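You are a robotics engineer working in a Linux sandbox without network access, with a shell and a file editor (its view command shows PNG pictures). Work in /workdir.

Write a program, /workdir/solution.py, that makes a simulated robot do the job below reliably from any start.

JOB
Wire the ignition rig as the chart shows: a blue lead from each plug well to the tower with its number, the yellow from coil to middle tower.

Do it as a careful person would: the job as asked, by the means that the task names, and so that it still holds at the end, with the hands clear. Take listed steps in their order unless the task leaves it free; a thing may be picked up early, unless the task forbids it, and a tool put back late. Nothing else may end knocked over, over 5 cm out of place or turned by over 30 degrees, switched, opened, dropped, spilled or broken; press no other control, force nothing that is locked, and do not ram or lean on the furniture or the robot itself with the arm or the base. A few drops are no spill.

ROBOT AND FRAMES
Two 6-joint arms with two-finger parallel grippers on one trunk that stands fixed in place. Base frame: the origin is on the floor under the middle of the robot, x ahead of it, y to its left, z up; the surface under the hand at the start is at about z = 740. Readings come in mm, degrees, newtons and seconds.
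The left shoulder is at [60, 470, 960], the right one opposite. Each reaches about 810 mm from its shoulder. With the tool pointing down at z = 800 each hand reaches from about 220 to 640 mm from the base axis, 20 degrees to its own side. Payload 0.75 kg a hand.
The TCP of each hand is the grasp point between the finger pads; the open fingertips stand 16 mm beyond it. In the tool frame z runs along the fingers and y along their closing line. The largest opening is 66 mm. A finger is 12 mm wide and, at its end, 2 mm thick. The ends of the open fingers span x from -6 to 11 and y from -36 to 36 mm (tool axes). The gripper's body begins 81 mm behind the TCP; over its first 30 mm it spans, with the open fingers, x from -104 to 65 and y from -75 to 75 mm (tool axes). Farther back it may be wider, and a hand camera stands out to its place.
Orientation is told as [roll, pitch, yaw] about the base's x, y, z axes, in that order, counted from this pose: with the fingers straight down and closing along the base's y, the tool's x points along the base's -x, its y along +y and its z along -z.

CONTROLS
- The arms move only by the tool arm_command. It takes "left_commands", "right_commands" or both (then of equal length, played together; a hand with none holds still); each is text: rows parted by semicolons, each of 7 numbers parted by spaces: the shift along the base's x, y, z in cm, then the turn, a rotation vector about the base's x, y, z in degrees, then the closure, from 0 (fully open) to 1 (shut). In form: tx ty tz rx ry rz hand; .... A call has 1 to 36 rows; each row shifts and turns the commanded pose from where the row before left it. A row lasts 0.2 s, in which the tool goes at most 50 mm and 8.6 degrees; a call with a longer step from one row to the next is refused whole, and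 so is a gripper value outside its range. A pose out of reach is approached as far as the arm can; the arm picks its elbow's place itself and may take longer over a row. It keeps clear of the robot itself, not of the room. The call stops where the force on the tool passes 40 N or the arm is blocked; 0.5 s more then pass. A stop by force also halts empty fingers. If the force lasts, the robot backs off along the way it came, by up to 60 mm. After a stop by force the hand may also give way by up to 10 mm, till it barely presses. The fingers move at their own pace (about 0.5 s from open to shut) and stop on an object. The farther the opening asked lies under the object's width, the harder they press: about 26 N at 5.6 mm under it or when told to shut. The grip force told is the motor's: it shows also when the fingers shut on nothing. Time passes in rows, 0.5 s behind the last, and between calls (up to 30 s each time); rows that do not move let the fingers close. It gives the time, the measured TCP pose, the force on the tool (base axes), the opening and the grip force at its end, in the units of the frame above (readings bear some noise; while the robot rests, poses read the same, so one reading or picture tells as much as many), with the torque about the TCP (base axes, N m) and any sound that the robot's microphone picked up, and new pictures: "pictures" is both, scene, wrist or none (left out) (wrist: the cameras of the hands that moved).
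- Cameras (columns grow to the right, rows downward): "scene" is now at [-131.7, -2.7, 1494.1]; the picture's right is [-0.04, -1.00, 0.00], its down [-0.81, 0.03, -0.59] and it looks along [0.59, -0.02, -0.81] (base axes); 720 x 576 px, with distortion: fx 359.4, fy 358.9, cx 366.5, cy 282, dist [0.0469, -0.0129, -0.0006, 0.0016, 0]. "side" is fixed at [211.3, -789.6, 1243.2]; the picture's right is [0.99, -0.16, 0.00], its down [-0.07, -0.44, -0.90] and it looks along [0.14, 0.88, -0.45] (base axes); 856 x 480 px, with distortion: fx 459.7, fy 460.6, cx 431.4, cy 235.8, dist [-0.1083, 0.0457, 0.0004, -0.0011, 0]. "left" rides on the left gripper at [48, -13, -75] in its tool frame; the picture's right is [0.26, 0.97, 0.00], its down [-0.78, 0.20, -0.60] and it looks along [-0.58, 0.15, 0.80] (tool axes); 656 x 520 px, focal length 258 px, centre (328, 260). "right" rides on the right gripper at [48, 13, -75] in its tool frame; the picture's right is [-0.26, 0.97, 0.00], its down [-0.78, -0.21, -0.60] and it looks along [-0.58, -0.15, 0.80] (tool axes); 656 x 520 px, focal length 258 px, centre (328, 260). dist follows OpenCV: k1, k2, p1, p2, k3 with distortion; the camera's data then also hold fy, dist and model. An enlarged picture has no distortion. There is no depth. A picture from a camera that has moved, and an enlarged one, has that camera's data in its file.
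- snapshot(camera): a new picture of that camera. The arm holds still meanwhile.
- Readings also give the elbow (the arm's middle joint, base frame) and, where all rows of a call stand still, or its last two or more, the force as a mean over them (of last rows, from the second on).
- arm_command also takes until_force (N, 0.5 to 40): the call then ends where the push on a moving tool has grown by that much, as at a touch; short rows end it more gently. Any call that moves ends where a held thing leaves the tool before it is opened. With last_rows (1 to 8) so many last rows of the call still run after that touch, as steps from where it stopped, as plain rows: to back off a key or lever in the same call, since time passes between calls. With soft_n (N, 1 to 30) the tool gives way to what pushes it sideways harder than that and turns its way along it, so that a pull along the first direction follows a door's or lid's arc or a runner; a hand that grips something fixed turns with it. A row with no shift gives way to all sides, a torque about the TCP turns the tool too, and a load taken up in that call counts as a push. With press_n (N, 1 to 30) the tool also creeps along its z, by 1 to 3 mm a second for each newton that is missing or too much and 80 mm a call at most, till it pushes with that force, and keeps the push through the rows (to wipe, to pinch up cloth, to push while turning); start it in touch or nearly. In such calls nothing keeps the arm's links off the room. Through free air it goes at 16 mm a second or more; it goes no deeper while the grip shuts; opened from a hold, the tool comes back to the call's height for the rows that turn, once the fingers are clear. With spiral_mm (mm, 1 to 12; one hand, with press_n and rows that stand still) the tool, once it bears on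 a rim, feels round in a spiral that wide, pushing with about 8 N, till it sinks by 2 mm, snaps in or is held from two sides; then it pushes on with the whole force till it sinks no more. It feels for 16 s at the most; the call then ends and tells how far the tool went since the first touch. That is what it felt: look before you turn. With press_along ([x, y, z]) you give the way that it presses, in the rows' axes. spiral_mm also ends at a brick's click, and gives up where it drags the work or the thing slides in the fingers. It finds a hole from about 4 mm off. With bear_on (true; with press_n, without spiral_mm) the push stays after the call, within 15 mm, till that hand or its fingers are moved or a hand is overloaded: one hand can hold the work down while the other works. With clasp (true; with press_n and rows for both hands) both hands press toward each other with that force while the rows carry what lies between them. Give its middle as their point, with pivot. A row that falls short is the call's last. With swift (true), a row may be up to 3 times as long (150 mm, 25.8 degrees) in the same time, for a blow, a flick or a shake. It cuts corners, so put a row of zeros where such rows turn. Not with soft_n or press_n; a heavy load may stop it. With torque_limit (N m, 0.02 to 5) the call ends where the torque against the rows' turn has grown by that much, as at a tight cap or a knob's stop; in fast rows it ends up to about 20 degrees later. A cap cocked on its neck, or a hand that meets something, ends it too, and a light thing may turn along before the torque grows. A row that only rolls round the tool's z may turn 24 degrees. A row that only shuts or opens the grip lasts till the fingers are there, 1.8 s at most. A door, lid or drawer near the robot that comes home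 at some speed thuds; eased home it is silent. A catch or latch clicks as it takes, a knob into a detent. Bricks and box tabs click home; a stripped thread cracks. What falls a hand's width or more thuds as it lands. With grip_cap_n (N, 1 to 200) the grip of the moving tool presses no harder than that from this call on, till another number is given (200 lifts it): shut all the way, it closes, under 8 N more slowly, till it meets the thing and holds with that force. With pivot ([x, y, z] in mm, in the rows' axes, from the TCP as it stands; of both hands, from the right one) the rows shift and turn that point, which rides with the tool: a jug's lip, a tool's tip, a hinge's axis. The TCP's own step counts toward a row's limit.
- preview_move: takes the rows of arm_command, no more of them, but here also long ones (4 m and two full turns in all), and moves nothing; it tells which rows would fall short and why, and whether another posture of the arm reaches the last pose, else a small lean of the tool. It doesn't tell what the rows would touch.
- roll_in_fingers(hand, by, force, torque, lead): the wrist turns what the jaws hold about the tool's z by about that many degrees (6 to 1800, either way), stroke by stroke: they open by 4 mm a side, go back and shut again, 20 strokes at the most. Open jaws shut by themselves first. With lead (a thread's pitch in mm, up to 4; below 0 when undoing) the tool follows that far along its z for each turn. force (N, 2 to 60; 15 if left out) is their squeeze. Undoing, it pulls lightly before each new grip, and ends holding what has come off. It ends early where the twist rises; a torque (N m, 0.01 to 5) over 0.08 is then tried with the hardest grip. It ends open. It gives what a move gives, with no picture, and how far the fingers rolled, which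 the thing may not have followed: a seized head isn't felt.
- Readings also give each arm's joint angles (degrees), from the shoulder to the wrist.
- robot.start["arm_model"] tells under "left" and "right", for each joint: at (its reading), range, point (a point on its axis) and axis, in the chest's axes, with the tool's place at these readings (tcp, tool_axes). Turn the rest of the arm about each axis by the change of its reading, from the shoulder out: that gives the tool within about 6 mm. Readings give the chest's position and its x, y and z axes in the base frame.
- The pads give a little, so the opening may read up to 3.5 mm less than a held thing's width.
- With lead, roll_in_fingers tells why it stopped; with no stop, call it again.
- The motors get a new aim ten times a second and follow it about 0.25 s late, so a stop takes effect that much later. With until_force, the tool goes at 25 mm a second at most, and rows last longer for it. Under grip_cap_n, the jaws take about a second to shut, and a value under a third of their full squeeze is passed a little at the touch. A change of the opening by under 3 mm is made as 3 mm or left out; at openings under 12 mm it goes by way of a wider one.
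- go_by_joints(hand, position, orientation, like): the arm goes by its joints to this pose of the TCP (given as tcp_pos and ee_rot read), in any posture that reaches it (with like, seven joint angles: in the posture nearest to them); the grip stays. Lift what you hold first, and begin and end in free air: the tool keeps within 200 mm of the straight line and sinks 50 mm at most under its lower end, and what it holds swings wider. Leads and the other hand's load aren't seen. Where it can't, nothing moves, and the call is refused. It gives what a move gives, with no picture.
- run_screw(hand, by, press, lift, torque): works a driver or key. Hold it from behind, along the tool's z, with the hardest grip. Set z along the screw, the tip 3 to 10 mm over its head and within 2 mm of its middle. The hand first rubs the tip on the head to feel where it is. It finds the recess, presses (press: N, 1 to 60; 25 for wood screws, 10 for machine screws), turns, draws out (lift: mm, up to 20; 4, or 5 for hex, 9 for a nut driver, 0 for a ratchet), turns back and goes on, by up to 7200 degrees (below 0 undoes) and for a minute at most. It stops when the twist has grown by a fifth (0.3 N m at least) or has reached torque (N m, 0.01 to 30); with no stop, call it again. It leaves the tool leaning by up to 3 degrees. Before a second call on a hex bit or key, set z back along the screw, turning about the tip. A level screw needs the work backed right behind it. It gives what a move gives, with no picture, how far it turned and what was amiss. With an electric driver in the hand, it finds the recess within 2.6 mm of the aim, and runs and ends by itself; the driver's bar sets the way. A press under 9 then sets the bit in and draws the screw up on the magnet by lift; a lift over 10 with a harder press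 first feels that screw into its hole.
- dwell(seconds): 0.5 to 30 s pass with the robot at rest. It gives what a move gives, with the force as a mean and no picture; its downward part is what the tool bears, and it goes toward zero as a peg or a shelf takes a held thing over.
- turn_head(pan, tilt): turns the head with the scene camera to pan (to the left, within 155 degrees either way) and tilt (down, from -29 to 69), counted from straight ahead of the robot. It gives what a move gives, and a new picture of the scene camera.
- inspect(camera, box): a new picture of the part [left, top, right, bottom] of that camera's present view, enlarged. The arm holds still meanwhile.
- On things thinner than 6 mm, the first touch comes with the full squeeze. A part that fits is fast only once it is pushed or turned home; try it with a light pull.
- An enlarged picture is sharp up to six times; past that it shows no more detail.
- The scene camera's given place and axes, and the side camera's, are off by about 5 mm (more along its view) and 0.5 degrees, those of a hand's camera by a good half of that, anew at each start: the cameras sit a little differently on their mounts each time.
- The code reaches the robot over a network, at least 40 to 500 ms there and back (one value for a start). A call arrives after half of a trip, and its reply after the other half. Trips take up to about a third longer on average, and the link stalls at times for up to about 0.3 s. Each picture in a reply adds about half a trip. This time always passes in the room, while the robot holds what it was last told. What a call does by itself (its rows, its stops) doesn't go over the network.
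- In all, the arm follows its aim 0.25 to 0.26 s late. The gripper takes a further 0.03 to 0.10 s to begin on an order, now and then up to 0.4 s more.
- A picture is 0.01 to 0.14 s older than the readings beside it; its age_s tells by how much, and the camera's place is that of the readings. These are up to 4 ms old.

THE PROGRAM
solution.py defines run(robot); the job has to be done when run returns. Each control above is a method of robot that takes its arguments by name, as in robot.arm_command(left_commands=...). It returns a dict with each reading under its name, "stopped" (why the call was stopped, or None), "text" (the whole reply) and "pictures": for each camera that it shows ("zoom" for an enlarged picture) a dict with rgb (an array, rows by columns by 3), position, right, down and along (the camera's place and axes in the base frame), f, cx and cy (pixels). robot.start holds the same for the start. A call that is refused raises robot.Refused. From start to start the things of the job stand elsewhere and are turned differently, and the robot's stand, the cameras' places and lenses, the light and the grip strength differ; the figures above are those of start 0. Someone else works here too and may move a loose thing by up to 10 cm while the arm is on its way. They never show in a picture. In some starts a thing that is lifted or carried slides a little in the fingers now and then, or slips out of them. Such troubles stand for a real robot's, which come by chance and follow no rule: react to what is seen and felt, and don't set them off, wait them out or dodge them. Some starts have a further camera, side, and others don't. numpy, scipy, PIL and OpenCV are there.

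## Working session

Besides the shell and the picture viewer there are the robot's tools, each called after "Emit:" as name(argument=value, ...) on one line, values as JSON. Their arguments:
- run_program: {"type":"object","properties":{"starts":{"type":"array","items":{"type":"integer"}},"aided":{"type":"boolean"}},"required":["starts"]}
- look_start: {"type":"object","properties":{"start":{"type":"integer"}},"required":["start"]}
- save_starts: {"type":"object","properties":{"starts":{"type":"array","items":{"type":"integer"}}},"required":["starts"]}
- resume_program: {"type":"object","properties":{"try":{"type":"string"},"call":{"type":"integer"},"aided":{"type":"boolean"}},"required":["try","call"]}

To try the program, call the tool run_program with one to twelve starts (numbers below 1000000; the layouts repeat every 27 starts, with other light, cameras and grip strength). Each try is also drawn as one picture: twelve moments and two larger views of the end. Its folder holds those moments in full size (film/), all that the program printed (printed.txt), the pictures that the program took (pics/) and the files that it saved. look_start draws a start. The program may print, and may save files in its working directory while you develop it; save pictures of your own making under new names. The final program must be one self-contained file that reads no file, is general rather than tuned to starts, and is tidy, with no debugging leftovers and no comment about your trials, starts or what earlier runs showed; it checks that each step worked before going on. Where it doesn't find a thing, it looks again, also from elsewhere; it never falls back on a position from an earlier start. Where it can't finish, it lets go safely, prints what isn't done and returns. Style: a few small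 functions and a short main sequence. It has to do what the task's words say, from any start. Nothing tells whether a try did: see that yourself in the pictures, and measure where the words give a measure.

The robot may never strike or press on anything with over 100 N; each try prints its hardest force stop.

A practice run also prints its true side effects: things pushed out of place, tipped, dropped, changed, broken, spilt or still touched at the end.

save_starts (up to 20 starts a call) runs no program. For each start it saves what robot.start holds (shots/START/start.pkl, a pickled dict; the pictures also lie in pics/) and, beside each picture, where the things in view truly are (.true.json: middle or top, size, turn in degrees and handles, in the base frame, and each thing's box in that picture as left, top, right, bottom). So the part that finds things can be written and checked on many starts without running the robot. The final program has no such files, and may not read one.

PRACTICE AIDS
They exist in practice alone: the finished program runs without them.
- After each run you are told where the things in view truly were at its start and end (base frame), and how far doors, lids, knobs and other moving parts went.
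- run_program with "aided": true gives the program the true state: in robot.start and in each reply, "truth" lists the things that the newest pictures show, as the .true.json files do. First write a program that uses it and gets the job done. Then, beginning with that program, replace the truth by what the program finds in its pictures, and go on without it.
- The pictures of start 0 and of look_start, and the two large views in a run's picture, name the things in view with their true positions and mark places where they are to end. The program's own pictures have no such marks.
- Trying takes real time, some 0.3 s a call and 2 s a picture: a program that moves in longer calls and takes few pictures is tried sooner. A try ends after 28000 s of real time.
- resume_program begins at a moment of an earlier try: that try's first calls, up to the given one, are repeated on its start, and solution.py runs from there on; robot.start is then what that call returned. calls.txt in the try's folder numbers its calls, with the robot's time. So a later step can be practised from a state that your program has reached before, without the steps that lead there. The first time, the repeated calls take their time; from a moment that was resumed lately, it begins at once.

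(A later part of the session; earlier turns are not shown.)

View /workdir/my/a.png

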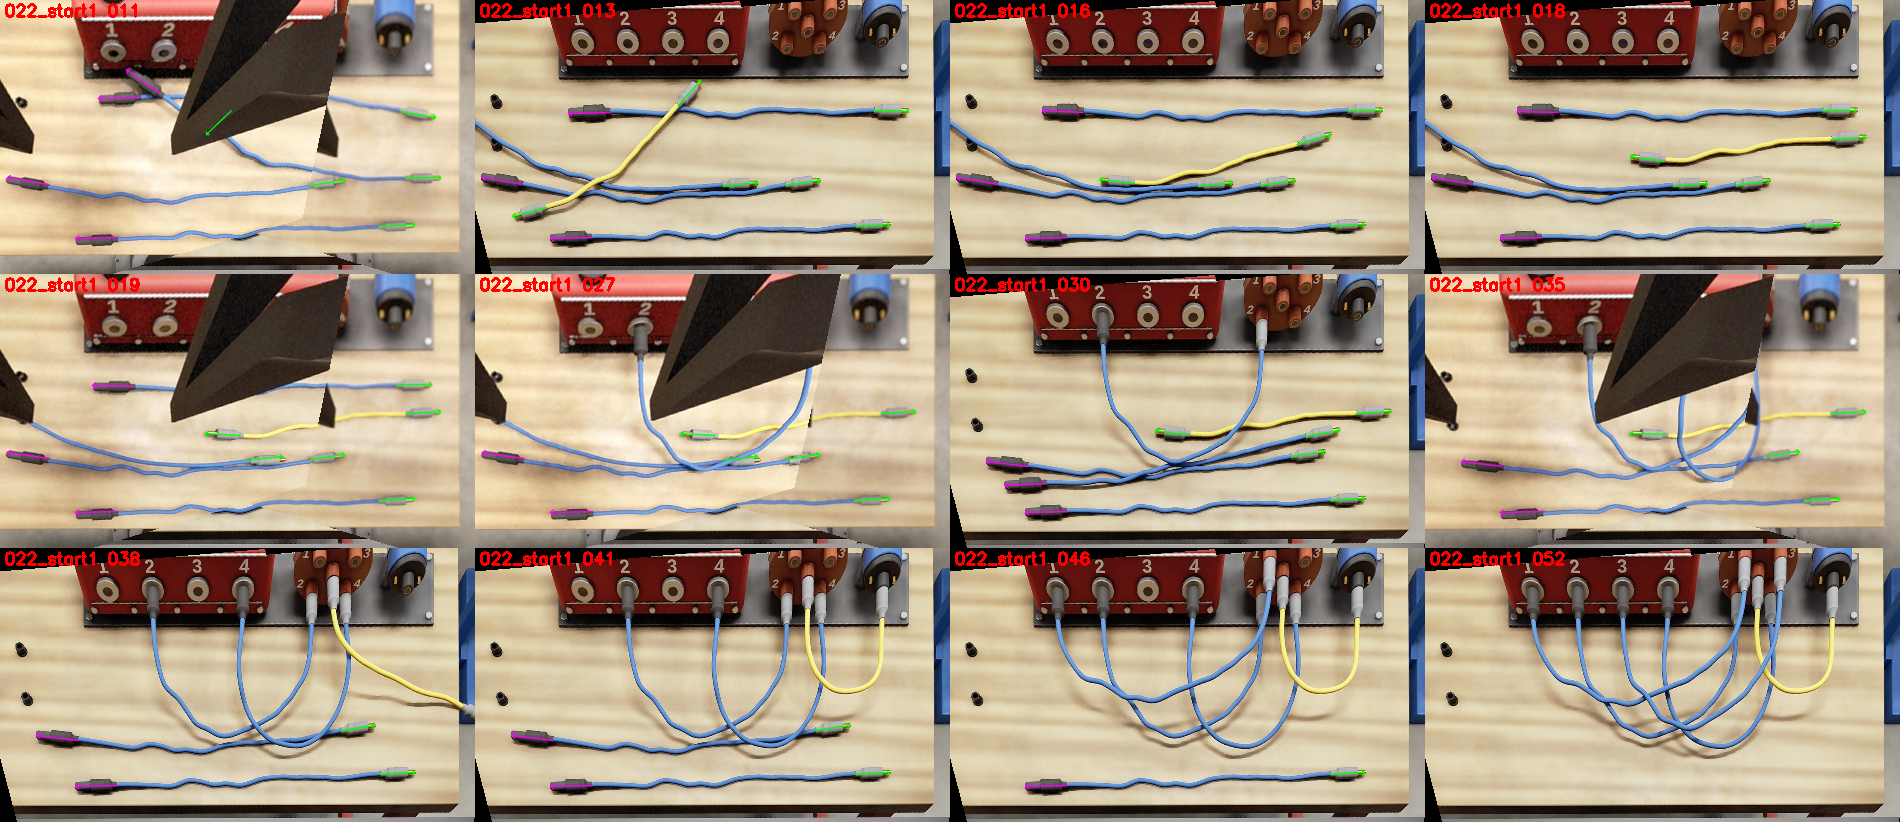

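```bash
cd /workdir && wc -l src/* && cat src/10_head.py src/20_view.py src/30_arm.py
```

```text
  126 src/10_head.py
  120 src/20_view.py
  264 src/30_arm.py
   51 src/40_boot.py
  144 src/50_survey.py
  232 src/60_handle.py
  194 src/70_job.py
 1131 total
"""Wires the ignition rig: four blue leads from the plug wells to their towers, the yellow one from the coil.

All places are in the rig's frame (mm): the origin is on the bench under the mouth of the middle tower,
x points into the rig, y to the left and z up. The cameras and the arms are calibrated against the rig.
"""
import copy
import itertools

import cv2
import numpy as np
from scipy.optimize import least_squares, linear_sum_assignment
from scipy.spatial.transform import Rotation

X, Y, Z = np.eye(3)
RANDOM = np.random.default_rng(0)

# The mouths of the sockets, numbered as on the chart.
SOCKETS = {name: np.array([0.0, y, z]) for name, (y, z) in {
    "well 1": (345, 64), "well 2": (275, 64), "well 3": (205, 64), "well 4": (135, 64),
    "tower 1": (26, 106), "tower 2": (26, 54), "tower 3": (-26, 106), "tower 4": (-26, 54),
    "tower middle": (0, 80), "coil": (-120, 64)}.items()}

# Round parts as (place along the axis, radius), from a socket's mouth or a boot's shoulder.
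SHAPES = {name: np.array(profile, float) for name, profile in {
    "well": [(0, 7.5), (0, 17), (5, 17)],
    "tower": [(0, 4.75), (0, 5.4), (0, 8.2), (1.2, 9.3), (18.5, 9.3)],
    "coil": [(0, 4.75), (0, 5.4), (0, 7.6), (1.5, 9.2), (22, 9.3)],
    "cap": [(18.5, 57.3), (60, 57.5)],
    "can": [(22, 25.2), (32, 25.2), (33, 27.5), (115.5, 27.5)],
    "black": [(-44, 4.3), (-36, 5), (-32, 9.5), (-1, 9.5), (0, 6.75), (23, 6.75), (26, 4.75)],
    "gray": [(-44, 4.3), (-36, 5), (-32, 8.5), (-1, 8.5), (0, 4), (12, 4), (15, 2)]}.items()}

# The trim strips of the rig's head and two edges of its plate; edges of an open finger in the tool's frame.
RIG_EDGES = [((4.2, 103, 111), (4.2, 377, 111)), ((4.2, 103, 39.7), (4.2, 377, 39.7)),
             ((0.5, -190, 3), (0.5, 400, 3)), ((0, -190, 7), (120, -190, 7))]
FINGER_EDGES = np.array([((12.2, 52, -10), (8.9, 33.8, 16)), ((7.8, 33, 16), (-1, 33, 16)), ((-1, 33, 16), (-9.8, 33, -35))])


# ---------------------------------------------------------------- geometry

def unit(v):
    return v / (np.linalg.norm(v, axis=-1, keepdims=True) + 1e-12)


def turn(degrees):
    """The rotation matrix of a rotation vector."""
    return Rotation.from_rotvec(degrees, degrees=True).as_matrix()


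def turn_of(matrix):
    return Rotation.from_matrix(matrix).as_rotvec(degrees=True)


def heading(yaw, pitch=0.0):
    yaw, pitch = np.broadcast_arrays(np.radians(yaw), np.radians(pitch))
    return np.stack([np.cos(yaw) * np.cos(pitch), np.sin(yaw) * np.cos(pitch), np.sin(pitch)], -1)


def yaw_of(v):
    return np.degrees(np.arctan2(v[..., 1], v[..., 0]))


def grid(*ranges):
    return np.array(list(itertools.product(*ranges)), float)


def inside(points, solid):
    """Which points lie in a round solid (profile, origin, axis)."""
    profile, origin, axis = solid
    along = (points - origin) @ axis
    radius = np.linalg.norm(points - origin - along[..., None] * axis, axis=-1)
    return radius < np.interp(along, *profile.T, left=0, right=0) - 0.15


def outline(solids, eye, spacing=2.0, before=()):
    """Points and tangents of the rims and flanks of round solids, as far as the eye sees them."""
    points, tangents = [], []
    for profile, origin, axis in solids:
        side = unit(np.cross(axis, eye - origin))
        front = np.cross(side, axis)
        for along, radius in profile:
            angle = np.linspace(0, 2 * np.pi, int(min(6.3 * radius, 130) / spacing), endpoint=False)[:, None]
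            points.append(origin + along * axis + radius * (np.cos(angle) * front + np.sin(angle) * side))
            tangents.append(np.cos(angle) * side - np.sin(angle) * front)
        for (s0, r0), (s1, r1) in zip(profile, profile[1:]):
            slope = (r1 - r0) / max(s1 - s0, 1e-6)
            cos = (r0 + slope * ((eye - origin) @ axis - s0)) / ((eye - origin) @ front)
            for sign in (-1, 1) if abs(cos) < 1 else ():
                out = cos * front + sign * np.sqrt(1 - cos ** 2) * side
                along = np.arange(s0 + spacing / 2, s1, spacing)[:, None]
                points.append(origin + along * axis + (r0 + slope * (along - s0)) * out)
                tangents.append(np.tile(axis + slope * out, (len(along), 1)))
    points, tangents = np.vstack(points), np.vstack(tangents)
    rays = points[:, None] + unit(eye - points)[:, None] * np.geomspace(1, 80, 30)[:, None]
    seen = ~np.any([inside(rays, solid).any(1) for solid in (*solids, *before)], 0)
    return points[seen], tangents[seen]


def socket_solid(name):
    return SHAPES[name.split()[0]], SOCKETS[name], X


def straight_edges(lines, spacing):
    runs = [np.linspace(a, b, int(np.linalg.norm(b - a) / spacing) + 2)[1:-1] for a, b in np.array(lines, float)]
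    return np.vstack(runs), np.vstack([0 * run + unit(run[1] - run[0]) for run in runs])


def rig_outline(eye):
    solids = [socket_solid(name) for name in SOCKETS]
    solids += [(SHAPES["cap"], SOCKETS["tower middle"], X), (SHAPES["can"], SOCKETS["coil"], X)]
    return [np.vstack(part) for part in zip(outline(solids, eye, 4.0), straight_edges(RIG_EDGES, 12))]


def search(score, start, spread, blurs, count=400):
    """Climbs score(candidates, blur) with a shrinking cloud of candidates, from coarse to fine."""
    start, spread = np.array(start, float), np.array(spread, float)
    cloud = RANDOM.normal(size=(6 * count, len(start)))
    for blur in blurs:
        values = score(start + cloud * spread, blur) - 0.002 * (cloud ** 2).sum(1)
        elite = cloud[np.argsort(-values)[:count // 8]]
        a, b, c = elite[RANDOM.integers(len(elite), size=(3, count))]
        cloud = np.vstack([elite, a + (b - c) * RANDOM.uniform(0.1, 0.8, (count, 1))])
    best = start + elite[0] * spread
    return best, score(best[None], blurs[-1])[0]


# ---------------------------------------------------------------- pictures

class View:
    """A picture, with its camera's place (eye) and axes (columns: right, down, along)."""

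    def __init__(self, picture, eye=None, axes=None):
        self.rgb = np.asarray(picture["rgb"], np.float32)
        self.f, self.centre = picture["f"], np.array([picture["cx"], picture["cy"]]) - 0.5
        told = np.array([picture["right"], picture["down"], picture["along"]]).T
        self.eye = np.array(picture["position"], float) if eye is None else eye
        self.axes = Rotation.from_matrix(told).as_matrix() if axes is None else axes
        self.fields = {}

    def within(self, pose):
        """The same view in the frame of a pose."""
        view = copy.copy(self)
        view.eye, view.axes = (self.eye - pose[0]) @ pose[1], pose[1].T @ self.axes
        return view

    def vivid(self):
        """The same view with its colours raised over its shading."""
        view = copy.copy(self)
        view.rgb, view.fields = 2 * self.rgb - 1.6 * self.rgb.mean(2, keepdims=True), {}
        return view

    def pixels(self, points):
        local = (points - self.eye) @ self.axes
        return local[..., :2] / np.maximum(local[..., 2:], 1) * self.f + self.centre

    def sample(self, image, points):
        where = self.pixels(points).astype(np.float32)
        return cv2.remap(image, where, None, cv2.INTER_LINEAR)

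    def box(self, points, most=6.0):
        """The part of the picture that shows the points, to be enlarged by at most so many times."""
        size = np.array(self.rgb.shape[1::-1])
        where = self.pixels(np.array(points, float).reshape(-1, 3))
        half = size / 2 * np.clip((np.ptp(where, axis=0) / size).max(), 1 / most, 1)
        middle = np.clip((where.min(0) + where.max(0)) / 2, half, size - half)
        return [int(round(v)) for v in (*(middle - half), *(middle + half))]

    def edges(self, blur):
        """The strength (0 to 1) and doubled direction of the edges, smeared by about blur pixels."""
        level = int(round(2 * np.log2(blur)))
        if not self.fields:
            smooth = cv2.GaussianBlur(self.rgb, (0, 0), 0.8)
            gx, gy = cv2.Scharr(smooth, -1, 1, 0) / 32, cv2.Scharr(smooth, -1, 0, 1) / 32
< truncated lines 222-274 >
...rgb + 8)
        red, blue = np.float32(r > 1.8 * np.maximum(g, b)), np.float32(b > 1.5 * r)
        head, cap = range(110, 375, 20), range(-30, 31, 10)
        marks = [(red, 1, [(8, y, z) for y in head for z in (25, 85, 115)]),
                 (red, 1, [(x, y, z) for y in cap for x, z in ((18, 35), (18, 80), (50, 126))]),
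                 (red, -1, [(x, y, z) for y in head for x, z in ((-5, 0), (90, 125))]),
                 (red, -1, [(x, y, z) for y in cap for x, z in ((-5, 0), (80, 130))]),
                 (red, -1, [(30, y, z) for y in (-75, 76, 405) for z in (50, 70, 90)]),
                 (blue, 0.5, [(x, -120, 85) for x in (40, 50, 95, 105)])]
        places = grid(range(350, 700, 8), range(-330, 100, 8), [740], range(-12, 13, 3))
        turns = turn(-places[:, 3:] * Z)
        place = places[np.argmax(sum(
            weight * self.view.sample(cv2.GaussianBlur(mask, (0, 0), 2), points @ turns + places[:, None, :3]).mean(1)
            for mask, weight, points in marks))]
        return place[:3], turn(place[3] * Z)

    def look(self, points):
        picture = self.robot.inspect(camera="scene", box=self.view.box(points))["pictures"]["zoom"]
        return View(picture, self.view.eye, self.view.axes)


# ---------------------------------------------------------------- arms

JOINTS = [0, 1, 3, 4, 5, 6]
DOWN = np.diag([-1.0, 1.0, -1.0])
OPEN = 66.0
STIFFNESS = np.array([2.6, 4.5, 4.3, 1.02, 2.6, 0.2])  # N m a degree
WIGGLE = np.array([0 * X] + [4 * turn(angle * X) @ Y for angle in range(0, 360, 60)] + [0 * X])  # N
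TILT = 20.0  # the fingers take a boot tilted this far toward its tip


class Failed(Exception):
    """A step has not worked."""


def attitude(yaw, tilt, lean=0.0):
    """Tool axes: the fingers point down, tilted toward the heading yaw; the hand leans to the heading's right."""
    return turn(yaw * Z) @ turn(lean * X) @ turn(-tilt * Y) @ DOWN


class Arm:
    """One arm with its camera. A pose is (TCP, tool axes); pose is the true one, as far as it is calibrated."""

    def __init__(self, robot, side):
        self.robot, self.side, self.sign = robot, side, 1 if side == "left" else -1
        model, chest = robot.start["arm_model"][side], np.array(robot.start["chest axes"])
        self.model_joints = np.array(model["at"])[JOINTS]
        self.pivots = np.array(model["point"])[JOINTS] @ chest + robot.start["chest position"]
        self.hinges = unit(np.array(model["axis"])[JOINTS] @ chest)
        self.tool = model["tcp"] @ chest + robot.start["chest position"], turn(turn_of((model["tool_axes"] @ chest).T))
        self.origin, self.turned, self.offsets = np.zeros(3), np.eye(3), np.zeros(6)
        self.play, self.slack = np.array([0.12, 1.0, 0.36, 0.08, 0.12, 0.08]), np.zeros(6)
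        self.read(robot.start)
        self.aim, self.opening, self.held = self.joints, OPEN, None
        self.camera = View(robot.start["pictures"][side]).within(self.pose)

    def read(self, reply):
        told = Rotation.from_euler("xyz", reply[self.side + "_ee_rot"], degrees=True).as_matrix() @ DOWN
        seed = np.array(reply[self.side + "_joint angles"])[JOINTS]
        self.joints = (seed + self.inverse(np.array(reply[self.side + "_tcp_pos"]), told, seed)) / 2
        self.force = reply[self.side + "_force"] @ self.turned
        self.gap, self.heard = reply[self.side + "_finger_gap"], str(reply.get("heard"))

    def halted(self, reply):
        return reply["stopped"] or any(key.startswith(self.side + " hand out of reach") for key in reply)

    def follow(self, aim, reply):
        """Notes a move (with no aim: a stop), and where it has left each joint within the play that friction gives it."""
        before = self.joints
        self.read(reply)
        if aim is None:
            self.aim, self.slack = self.joints, np.zeros(6)
            return
        moved = self.joints - before
        slack = np.clip(self.slack + aim - self.aim - moved, -self.play, self.play)
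        driven = (np.abs(moved) > max(0.15, np.abs(moved).max() / 20)) & ((self.play < 0.5) | (slack * moved > 0))
        self.aim, self.slack = aim, np.where(driven, np.sign(moved) * self.play, slack)

    def aim_for(self, joints):
        step = joints - self.joints
        return self.aim + (step + np.sign(step) * self.play - self.slack) * (np.abs(step) > 0.04)

    def forward(self, joints):
        """The TCP, the tool's axes and the Jacobian (mm and degrees a degree) in the robot's frame."""
        axes, shift, pivots, hinges = np.eye(3), np.zeros(3), [], []
        for pivot, hinge, step in zip(self.pivots, self.hinges, turn(self.hinges * (joints - self.model_joints)[:, None])):
            pivots.append(axes @ pivot + shift)
            hinges.append(axes @ hinge)
            axes, shift = axes @ step, shift + axes @ (pivot - step @ pivot)
        tcp = axes @ self.tool[0] + shift
        return tcp, axes @ self.tool[1], np.hstack([np.radians(np.cross(hinges, tcp - np.array(pivots))), hinges]).T

    def inverse(self, tcp, axes, joints):
        for _ in range(40):
            now, now_axes, jacobian = self.forward(joints)
            miss = np.r_[tcp - now, turn_of(axes @ now_axes.T)]
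            step = np.linalg.solve(jacobian.T @ jacobian + 1e-3 * np.eye(6), jacobian.T @ miss)
            joints = joints + step / max(1, np.abs(step[:5]).max() / 15)
            if np.abs(step).max() < 1e-3:
                break
        return joints

    def pose_at(self, joints):
        tcp, axes, _ = self.forward(joints + self.offsets)
        return (tcp - self.origin) @ self.turned, self.turned.T @ axes

    @property
    def pose(self):
        return self.pose_at(self.joints)

    def joints_for(self, pose):
        joints = self.inverse(self.turned @ pose[0] + self.origin, self.turned @ pose[1], self.model_joints)
        return (joints - self.offsets + 180) % 360 - 180

    def reaches(self, pose):
        joints = self.joints_for(pose)
        arrives = np.linalg.norm(self.pose_at(joints)[0] - pose[0]) < 1
        return arrives and joints[1] < 66 and joints[2] > 38 and 12 < joints[4] < 122 and abs(joints[5]) < 171

    def count(self, start, end, step):
        """How many rows of at most that step (mm) the way between two sets of joints takes."""
        rough = [self.forward(joints) for joints in np.linspace(start, end, 9)]
        swing = 8 * max(np.linalg.norm(turn_of(b[1] @ a[1].T)) for a, b in itertools.pairwise(rough))
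        return int(max(np.linalg.norm(rough[-1][0] - rough[0][0]) / step, swing / min(8, step / 3))) + 1

    def rows(self, start, end, count):
        shift = (self.forward(end)[0] - self.forward(start)[0]) / count / 10
        axes = [self.forward(joints)[1] for joints in np.linspace(start, end, count + 1)]
        return [" ".join(f"{v:.4f}" for v in (*shift, *turn_of(b @ a.T), 1 - self.opening / OPEN))
                for a, b in itertools.pairwise(axes)]

    def place(self, picture):
        tcp, axes = self.pose
        return View(picture, tcp + axes @ self.camera.eye, axes @ self.camera.axes)

    def look(self, points=None, most=4.0):
        """A picture of the hand's camera: the whole, or the part around the points."""
        if points is None:
            return self.place(self.robot.snapshot(camera=self.side)["pictures"][self.side])
        tcp, axes = self.pose
        box = self.camera.box((points - tcp) @ axes, most)
        return self.place(self.robot.inspect(camera=self.side, box=box)["pictures"]["zoom"])

    def shows(self, points):
        """Which points (in the tool's frame) the camera sees past or between the fingers."""
        eye, hidden = self.camera.eye, np.zeros(len(points), bool)
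        for x, end in ((11, 12), (9, 16), (-1, 16), (-9, -30)):
            crossing = eye + (points - eye) * ((x - eye[0]) / (points[:, :1] - eye[0]))
            hidden |= (points[:, 0] < x) & (crossing[:, 2] < end) & (np.abs(crossing[:, 1]) > self.gap / 2 - 0.3)
        return ~hidden

    def allows(self, pose):
        """Whether the robot would let the hand come as near to its own platform as the pose is."""
        rows = self.rows(self.aim, self.aim_for(self.joints_for(pose)), 4)
        return not any("fall short" in key for key in self.robot.preview_move(**{self.side + "_commands": ";".join(rows)}))

    def jacobian(self, point):
        jacobian = np.kron(np.eye(2), self.turned.T) @ self.forward(self.joints + self.offsets)[2]
        jacobian[:3] += np.radians(np.cross(jacobian[3:].T, self.pose[1] @ point)).T
        return jacobian

    def grip(self, opening):
        self.opening = opening
        return drive({self: self.aim})

    def holds(self):
        if self.held and not (self.opening == 0 and 3 < self.gap < 2 * self.held.radius + 1):
            self.held = None
        return self.held is not None

    def holding(self, place, yaw, lean=0.0):
        """The pose that puts the held boot at the place, level and with that heading."""
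        axes = attitude(yaw, self.held.tilt(), lean)
        axes = turn(np.degrees(np.cross(axes @ self.held.axis, heading(yaw)))) @ axes
        return place - axes @ self.held.place, axes

    def glide(self, pose, way, point):
        """Brings a point of the tool to where the pose puts it, in steps along one way, which keeps the joints'
        friction steady. False if something stops it short."""
        behind, lags = 0.0, [self.aim - self.joints]
        for _ in range(10):
            tcp, axes = self.pose
            miss = pose[0] + pose[1] @ point - tcp - axes @ point
            left = miss @ way
            if left < 0.8 or behind > 2.5:
                break
            ahead = left if left < 4.4 else min(left / 2, 20)
            shift = ahead * way + np.clip(0.8 * (miss - left * way), -0.7 * ahead, 0.7 * ahead)
            step = np.linalg.solve(self.jacobian(point), np.r_[shift, turn_of(pose[1] @ axes.T) * (left > 12)])
            if not drive({self: self.aim_for(self.joints + step / max(1, np.abs(step).max() / 20))}):
                return False
            behind += (ahead - (self.pose[0] - tcp + (self.pose[1] - axes) @ point) @ way) * (left < 9)
            lags.append(self.aim - self.joints)
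        self.lag = np.median(lags[:3], 0) if behind > 2.5 else np.mean(lags[-3:], 0)
        if behind > 2.5:
            drive({self: self.joints + self.lag})
        return behind <= 2.5

    def press(self, pose, lag, force):
        """Aims beyond the pose by as much as the joints give under that force along x, and wiggles the held boot."""
        give = np.degrees(self.jacobian(self.held.place)[:3]) / 1000 / STIFFNESS
        return drive({self: self.joints_for(pose) + lag + (force * X + WIGGLE) @ give}, 20)


def drive(aims, step=30.0):
    """Moves the arms together to their aimed joints, or through several such. False after a stop."""
    legs = {arm: list(itertools.pairwise(np.vstack([arm.aim, aim]))) for arm, aim in aims.items()}
    counts = np.max([[arm.count(*leg, step) for leg in legs[arm]] for arm in aims], 0)
    rows = {arm: [row for leg, count in zip(legs[arm], counts) for row in arm.rows(*leg, count)] for arm in aims}
    for first in range(0, counts.sum(), 36):
        commands = {arm.side + "_commands": ";".join(rows[arm][first:first + 36]) for arm in aims}
        reply = next(iter(aims)).robot.arm_command(**commands)
        if any(arm.halted(reply) for arm in aims):
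            break
    whole = not any(arm.halted(reply) for arm in aims)
    for arm in aims:
        arm.follow(legs[arm][-1][1] if whole else None, reply)
    trace(aims, reply)  # DEBUG
    return whole


def move(poses, step=30.0):
    return drive({arm: arm.aim_for(arm.joints_for(pose)) for arm, pose in poses.items()}, step)


def travel(poses, step=30.0):
    """A move through free air, which has to arrive with all that the hands hold."""
    loaded = [arm for arm in poses if arm.held]
    if not move(poses, step):
        raise Failed("a hand was stopped on its way")
    if not all(map(Arm.holds, loaded)):
        raise Failed("a boot has slipped out of the fingers")


def park(*arms):
    """Takes the hands up and aside, out of the scene camera's view of the leads."""
    move({arm: ((np.array([330, 420 * arm.sign, 1000]) - arm.origin) @ arm.turned, DOWN) for arm in arms}, 45)


def calibrate(arm, head):
    """Finds the camera's place on the hand from the fingertips, and the joints' offsets from views of the rig."""
    arm.origin, arm.turned = head.origin, head.turned
    middle = 250 if arm.sign > 0 else -20
    move({arm: (np.array([-170, middle, 230]), attitude(0, -5))}, 45)
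    lags = []
    for swing in (-3, 3):
        drive({arm: arm.aim + swing * np.eye(6)[1] * 1.2})
        lags.append(arm.aim[1] - arm.joints[1])
    arm.play[1] = arm.slack[1] = 0.48 * (lags[1] - lags[0])
    points, tangents = straight_edges(np.vstack([FINGER_EDGES, FINGER_EDGES * [1, -1, 1]]), 1.5)
    tcp, axes = arm.pose
    view = arm.look(tcp + (points * [1, 1.2, 1]) @ axes.T)
    shift, quality = search(lambda shifts, blur: view.match(tcp + (points - shifts[:, None]) @ axes.T, tangents @ axes.T, blur).mean(1),
                      np.zeros(3), [2.5] * 3, np.geomspace(6, 1, 14), 200)
    arm.camera.eye = arm.camera.eye + shift
    log('mount', shift, quality, 'play', arm.play[1])  # DEBUG
    sights = []
    for x, y, z, yaw, tilt in [(-110, 0, 170, 0, 20), (-130, -50, 110, 25, 25), (-130, 40, 120, -30, 25), (-70, -50, 75, 0, 20), (-70, 60, 75, 0, 20)]:
        move({arm: (np.array([x, middle + arm.sign * y, z]), attitude(arm.sign * yaw, tilt))})
        view = arm.look()
        e, A = view.eye, view.axes  # DEBUG
        register(view, [5] * 3, [1.5 if sights else 3] * 3, 6)
        quality = register(view, [3] * 3, [1] * 3, 1.5)
        points, tangents = rig_outline(view.eye)
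        points = points[view.match(points[None], tangents, 1)[0] > 0.25]
        log('view %.2f' % quality, len(points), view.eye - e, turn_of(view.axes @ A.T)); dump('cal', view, q=arm.joints)  # DEBUG
        sights.append((arm.joints, points, unit((points - view.eye) @ view.axes)))
        fit_offsets(arm, head, sights)


def fit_offsets(arm, head, sights):
    def misses(values):
        arm.offsets, arm.origin, arm.turned = values[:6], head.origin + values[6:9], turn(values[9:12]) @ head.turned
        out = [values / ([0.5, 1, 1, 2.5, 2.5, 2.5, 6, 6, 6, 0.1, 0.1, 0.5] + [0.3] * 3 + [0.7] * len(sights))]
        for (joints, points, rays), play in zip(sights, values[15:]):
            tcp, axes = arm.pose_at(joints + play * np.eye(6)[5])
            seen = unit(((points - tcp) @ axes - arm.camera.eye) @ arm.camera.axes @ turn(values[12:15]))
            out.append((seen - rays).ravel() * 1200 / np.sqrt(len(points) + 50))
        return np.concatenate(out)

    best = least_squares(misses, np.zeros(15 + len(sights)))
    misses(best.x)
    log('offsets', best.x, 'cost %.1f' % best.cost)  # DEBUG
```

```bash
cd /workdir && cat src/40_boot.py src/50_survey.py
```

```text
# ---------------------------------------------------------------- boots

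GRIP = 20.0  # the fingers take a boot this far behind its shoulder


class Boot:
    """A boot of a lead: place is the point of its axis where it is gripped, axis points to its tip."""

    def __init__(self, kind, place, axis, quality=0.0, colour=None):
        self.colour = colour
        self.kind, self.place, self.axis, self.quality = kind, np.array(place, float), unit(axis), quality
        self.radius, self.reach = SHAPES[kind][:, 1].max(), GRIP + SHAPES[kind][-1, 0]
        self.tip, self.rear = self.place + self.reach * self.axis, self.place + (GRIP + SHAPES[kind][0, 0]) * self.axis
        self.solid = SHAPES[kind], self.place + GRIP * self.axis, self.axis

    def moved(self, shift, axes):
        return Boot(self.kind, shift + axes @ self.place, axes @ self.axis, self.quality)

    def tilt(self):
        return np.degrees(np.arcsin(self.axis[2]))

    def surroundings(self, margin):
        return np.array([self.tip, self.rear])[:, None] + margin * np.vstack([np.eye(3), -np.eye(3)])

    def overlaps(self, other):
        gaps = np.linspace(self.rear, self.tip, 10)[:, None] - np.linspace(other.rear, other.tip, 20)[3:-3]
        return (np.linalg.norm(gaps, axis=-1).min(1) < 13).sum() > 3

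    def fitted(self, view, spread, coarse, shown=None, squash=1.0):
        """The boot as the view shows it, sought within the spread (along, across, up, pitch, yaw)."""
        across = unit(np.cross(Z, self.axis))
        frame = np.array([self.axis, across, np.cross(self.axis, across)])
        points, tangents = outline([self.solid], view.eye, 1.5)
        points = points - (1 - squash) * np.outer((points - self.place) @ across, across)
        if shown:
            points, tangents = points[shown(points)], tangents[shown(points)]

        def score(changes, blur):
            turns, places = turn(-changes[:, 3:] @ frame[1:]), self.place + changes[:, None, :3] @ frame
            return view.match((points - self.place) @ turns + places, tangents @ turns, blur).mean(1)

        best, quality = search(score, np.zeros(5), spread, np.geomspace(coarse, 1, 18), 200)
        return Boot(self.kind, self.place + best[:3] @ frame, turn(best[3:] @ frame[1:]) @ self.axis, quality)


def seated(name):
    """The boot that belongs in a socket, pushed home."""
    colour = "yellow" if name in ("coil", "tower middle") else "blue"
    return Boot("black" if "well" in name else "gray", SOCKETS[name] - GRIP * X, X, colour=colour)


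# ---------------------------------------------------------------- finding the leads

BENCH = np.stack(np.meshgrid(np.arange(-330, 70, 2.0), np.arange(-310, 560, 2.0), [6.0], indexing="ij"), -1)[:, :, 0]
LENGTHS = {"blue": 450.0, "yellow": 288.0}


def colours(view, shown):
    """For each place of the bench, how far (0 to 1) it looks blue, yellow, black and gray, judged against the wood."""
    logs = view.sample(np.log(cv2.GaussianBlur(view.rgb, (0, 0), 0.8) + 12), BENCH)
    shown = shown & (view.sample(np.ones_like(view.rgb[..., 0]), BENCH) > 0.99)
    wood = logs[shown & (BENCH[..., 0] < -20)]
    wood = wood[wood[:, 0] > wood[:, 2] + 0.1]
    wood = np.median(wood, 0) if len(wood) else np.log([210, 180, 140])
    (r, g, b), warmth = cv2.split(logs), max(wood[0] - wood[2], 0.25)

    def ramp(values, low, high):
        return np.float32(np.clip((values - low) / (high - low), 0, 1) * shown)

    blue, dark = ramp(b - r, 0.25, 0.55), ramp(g - wood[1], -0.75, -1.05)
    plain = ramp((r - b) / warmth, 0.7, 0.4) - blue
    return {"blue": blue, "yellow": ramp(2 * g - b - r - wood @ (-1, 2, -1), 0.2, 0.45),
            "black": plain * dark, "gray": plain * (1 - dark)}


def on_bench(chart, points):
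    """Reads a chart of the bench at the points."""
    where = ((points[..., 1::-1] - BENCH[0, 0, 1::-1]) / 2).astype(np.float32)
    return cv2.remap(chart, where, None, cv2.INTER_LINEAR)


def likeness(charts, cable, kind, yaw):
    """For each place of the bench, how much it looks like a boot of that heading with its cable behind it."""
    offsets = 2 * grid(range(-26, 27), range(-26, 27), [0]).reshape(53, 53, 3)
    along, across = offsets @ heading(yaw) - GRIP, np.abs(offsets @ heading(yaw + 90))
    body = np.uint8(across < np.interp(along, *SHAPES[kind].T, left=0, right=0) * (kind == "black" or along < 0))
    around = cv2.dilate(body, np.ones((7, 7))) - cv2.dilate(body, np.ones((3, 3)))
    behind = (-64 < along) & (along < -45) & (across < 2)
    body, around, behind = (cv2.filter2D(chart, -1, np.float32(patch / patch.sum()))
                            for chart, patch in ((charts[kind], body), (charts[kind], around), (cable, behind)))
    return (body - around) * behind


def apparent(point, eye):
    """Where on the bench a point above it seems to lie."""
    return eye + (point - eye) * (eye[2] - BENCH[0, 0, 2]) / (eye[2] - point[2])


def find_boots(view, charts, plugged):
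    cable = cv2.morphologyEx(np.maximum(charts["blue"], charts["yellow"]), cv2.MORPH_TOPHAT, np.ones((11, 11)))
    cable = cv2.dilate(cable, np.ones((3, 3)))
    choices = list(itertools.product(("black", "gray"), range(0, 360, 8)))
    scores = np.array([likeness(charts, cable, *choice) for choice in choices]) * (BENCH[..., 0] < -8) * (BENCH[..., 1] > -236)
    for name in plugged:
        scores *= np.linalg.norm(BENCH - apparent(seated(name).place, view.eye), axis=-1) > 20
    found, view = [], view.vivid()
    while scores.max() > 0.3 and len(found) < 16:
        choice, i, j = np.unravel_index(scores.argmax(), scores.shape)
        kind, yaw = choices[choice]
        boot = Boot(kind, BENCH[i, j] + 3 * unit(view.eye - BENCH[i, j]), heading(yaw)).fitted(view, [2, 1.5, 0.3, 2, 4], 2)
        boot.quality += scores.max()
        behind = (boot.rear - np.arange(2, 16)[:, None] * boot.axis)[None]
        boot.colour = max(LENGTHS, key=lambda colour: on_bench(charts[colour], behind).mean())
        found.append(boot)
        alike = np.array([heading(other) @ boot.axis > 0 for _, other in choices])
        scores[alike] *= np.linalg.norm(BENCH - BENCH[i, j], axis=-1) > 15
    return found


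def follow_cable(chart, boot, eye):
    """Smooth courses of a cable's length from the boot along the charted colour, and what speaks against each."""
    count = int(LENGTHS[boot.colour] / 12)
    step, bends = (LENGTHS[boot.colour] - boot.rear[2] ** 2 / 450) / count, np.array([-30, -20, -12, -6, 0, 6, 12, 20, 30])
    courses, yaws, costs = boot.rear[None, None], yaw_of(-boot.axis)[None], np.zeros(1)
    for aloft in np.interp(np.arange(count) * step, [30, 200], [1, 0]):
        parents = np.repeat(np.arange(len(yaws)), len(bends))
        yaws, costs = (yaws[:, None] + bends).ravel(), (costs[:, None] + (bends / 30) ** 2).ravel()
        points = courses[parents, -1:] + heading(yaws)[:, None] * step * np.array([[1 / 3], [2 / 3], [1]])
        costs = costs + 1 - on_bench(chart, points + aloft * (apparent(boot.rear, eye) - boot.rear)).mean(1)
        order = np.argsort(costs)
        cells = np.round(points[order, -1, :2] / 3) @ (1, 1e3) + np.round(yaws[order] / 12) * 1e6
        keep = order[np.sort(np.unique(cells, return_index=True)[1])[:1500]]
        courses, yaws, costs = np.hstack([courses[parents[keep]], points[keep, -1:]]), yaws[keep], costs[keep]
    return courses, costs


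class Survey:
    """What lies on the bench, as the views show it."""

    def __init__(self, eye, plugged):
        self.eye, self.plugged, self.charts, self.boots = eye, plugged, {}, []

    def add(self, view, shown):
        charts = colours(view, shown)
        self.charts = {name: np.maximum(chart, self.charts.get(name, 0)) for name, chart in charts.items()}
        found, self.boots = self.boots + find_boots(view, charts, self.plugged), []
        for boot in sorted(found, key=lambda boot: -boot.quality):
            if boot.quality > 0.62 and not any(boot.overlaps(other) for other in self.boots):
                self.boots.append(boot)
        for boot in self.ends("yellow", "gray") if self.lacks("blue") else ():
            costs = {}
            for boot.colour in LENGTHS:
                costs[boot.colour] = self.courses(boot)[1].min() / LENGTHS[boot.colour]
            boot.colour = min(costs, key=costs.get)
        self.__dict__.setdefault('views', []).append((view, shown))  # DEBUG

    def ends(self, colour, kind):
        return [boot for boot in self.boots if (boot.colour, boot.kind) == (colour, kind)]

    def lacks(self, colour):
        """Whether fewer loose boots of the leads of that colour have been found than there must be."""
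        loose = [seated(name).kind for name in SOCKETS if name not in self.plugged and seated(name).colour == colour]
        return any(len(self.ends(colour, kind)) < loose.count(kind) for kind in loose)

    def courses(self, boot):
        return follow_cable(np.maximum(self.charts[boot.colour], 0.5 * np.max(list(self.charts.values()), 0)), boot, self.eye)

    def link(self, boot, others):
        """For each of the other boots: what speaks against its being on this one's cable, and that cable's course."""
        courses, costs = self.courses(boot)
        ways = unit(courses[:, -1] - courses[:, -2])
        doubts = [costs + np.linalg.norm((courses[:, -1] - other.rear)[:, :2], axis=1) / 5 + 4 * (1 - ways @ other.axis)
                  for other in others]
        return [(doubt.min(), courses[doubt.argmin()]) for doubt in doubts]

    def far_end(self, boot):
        """The boot that must lie at the other end of this one's cable."""
        courses, costs = self.courses(boot)
        course = courses[costs.argmin()] * (1, 1, 0) + 8 * Z
        way = unit(course[-1] - course[-4])
        kind = "black" if (boot.colour, boot.kind) == ("blue", "gray") else "gray"
        return Boot(kind, course[-1] + np.linalg.norm(boot.place - boot.rear) * way, way, colour=boot.colour)

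    def roomiest(self, places, yaw, merits):
        """Of the places, the one that best adds free bench for a boot and the fingers to its merit."""
        free = 2 * cv2.distanceTransform(np.uint8(sum(self.charts.values()) < 0.6), cv2.DIST_L2, 5)
        spots = places[:, None] + np.array([-22, -7, 7, 20, 33])[:, None] * heading(yaw)
        return places[np.argmax(np.minimum((on_bench(free, spots) - [-4, 6, 6, 0, -4]).min(1), 16) + merits)]

    def spot(self, x, y, yaw):
        """A free place for a boot near (x, y), with its heading."""
        shifts = grid(range(-36, 37, 2), range(-4, 5, 4), [0])
        return self.roomiest(shifts + (x, y, 0), yaw, -0.05 * np.linalg.norm(shifts, axis=1)), yaw
```

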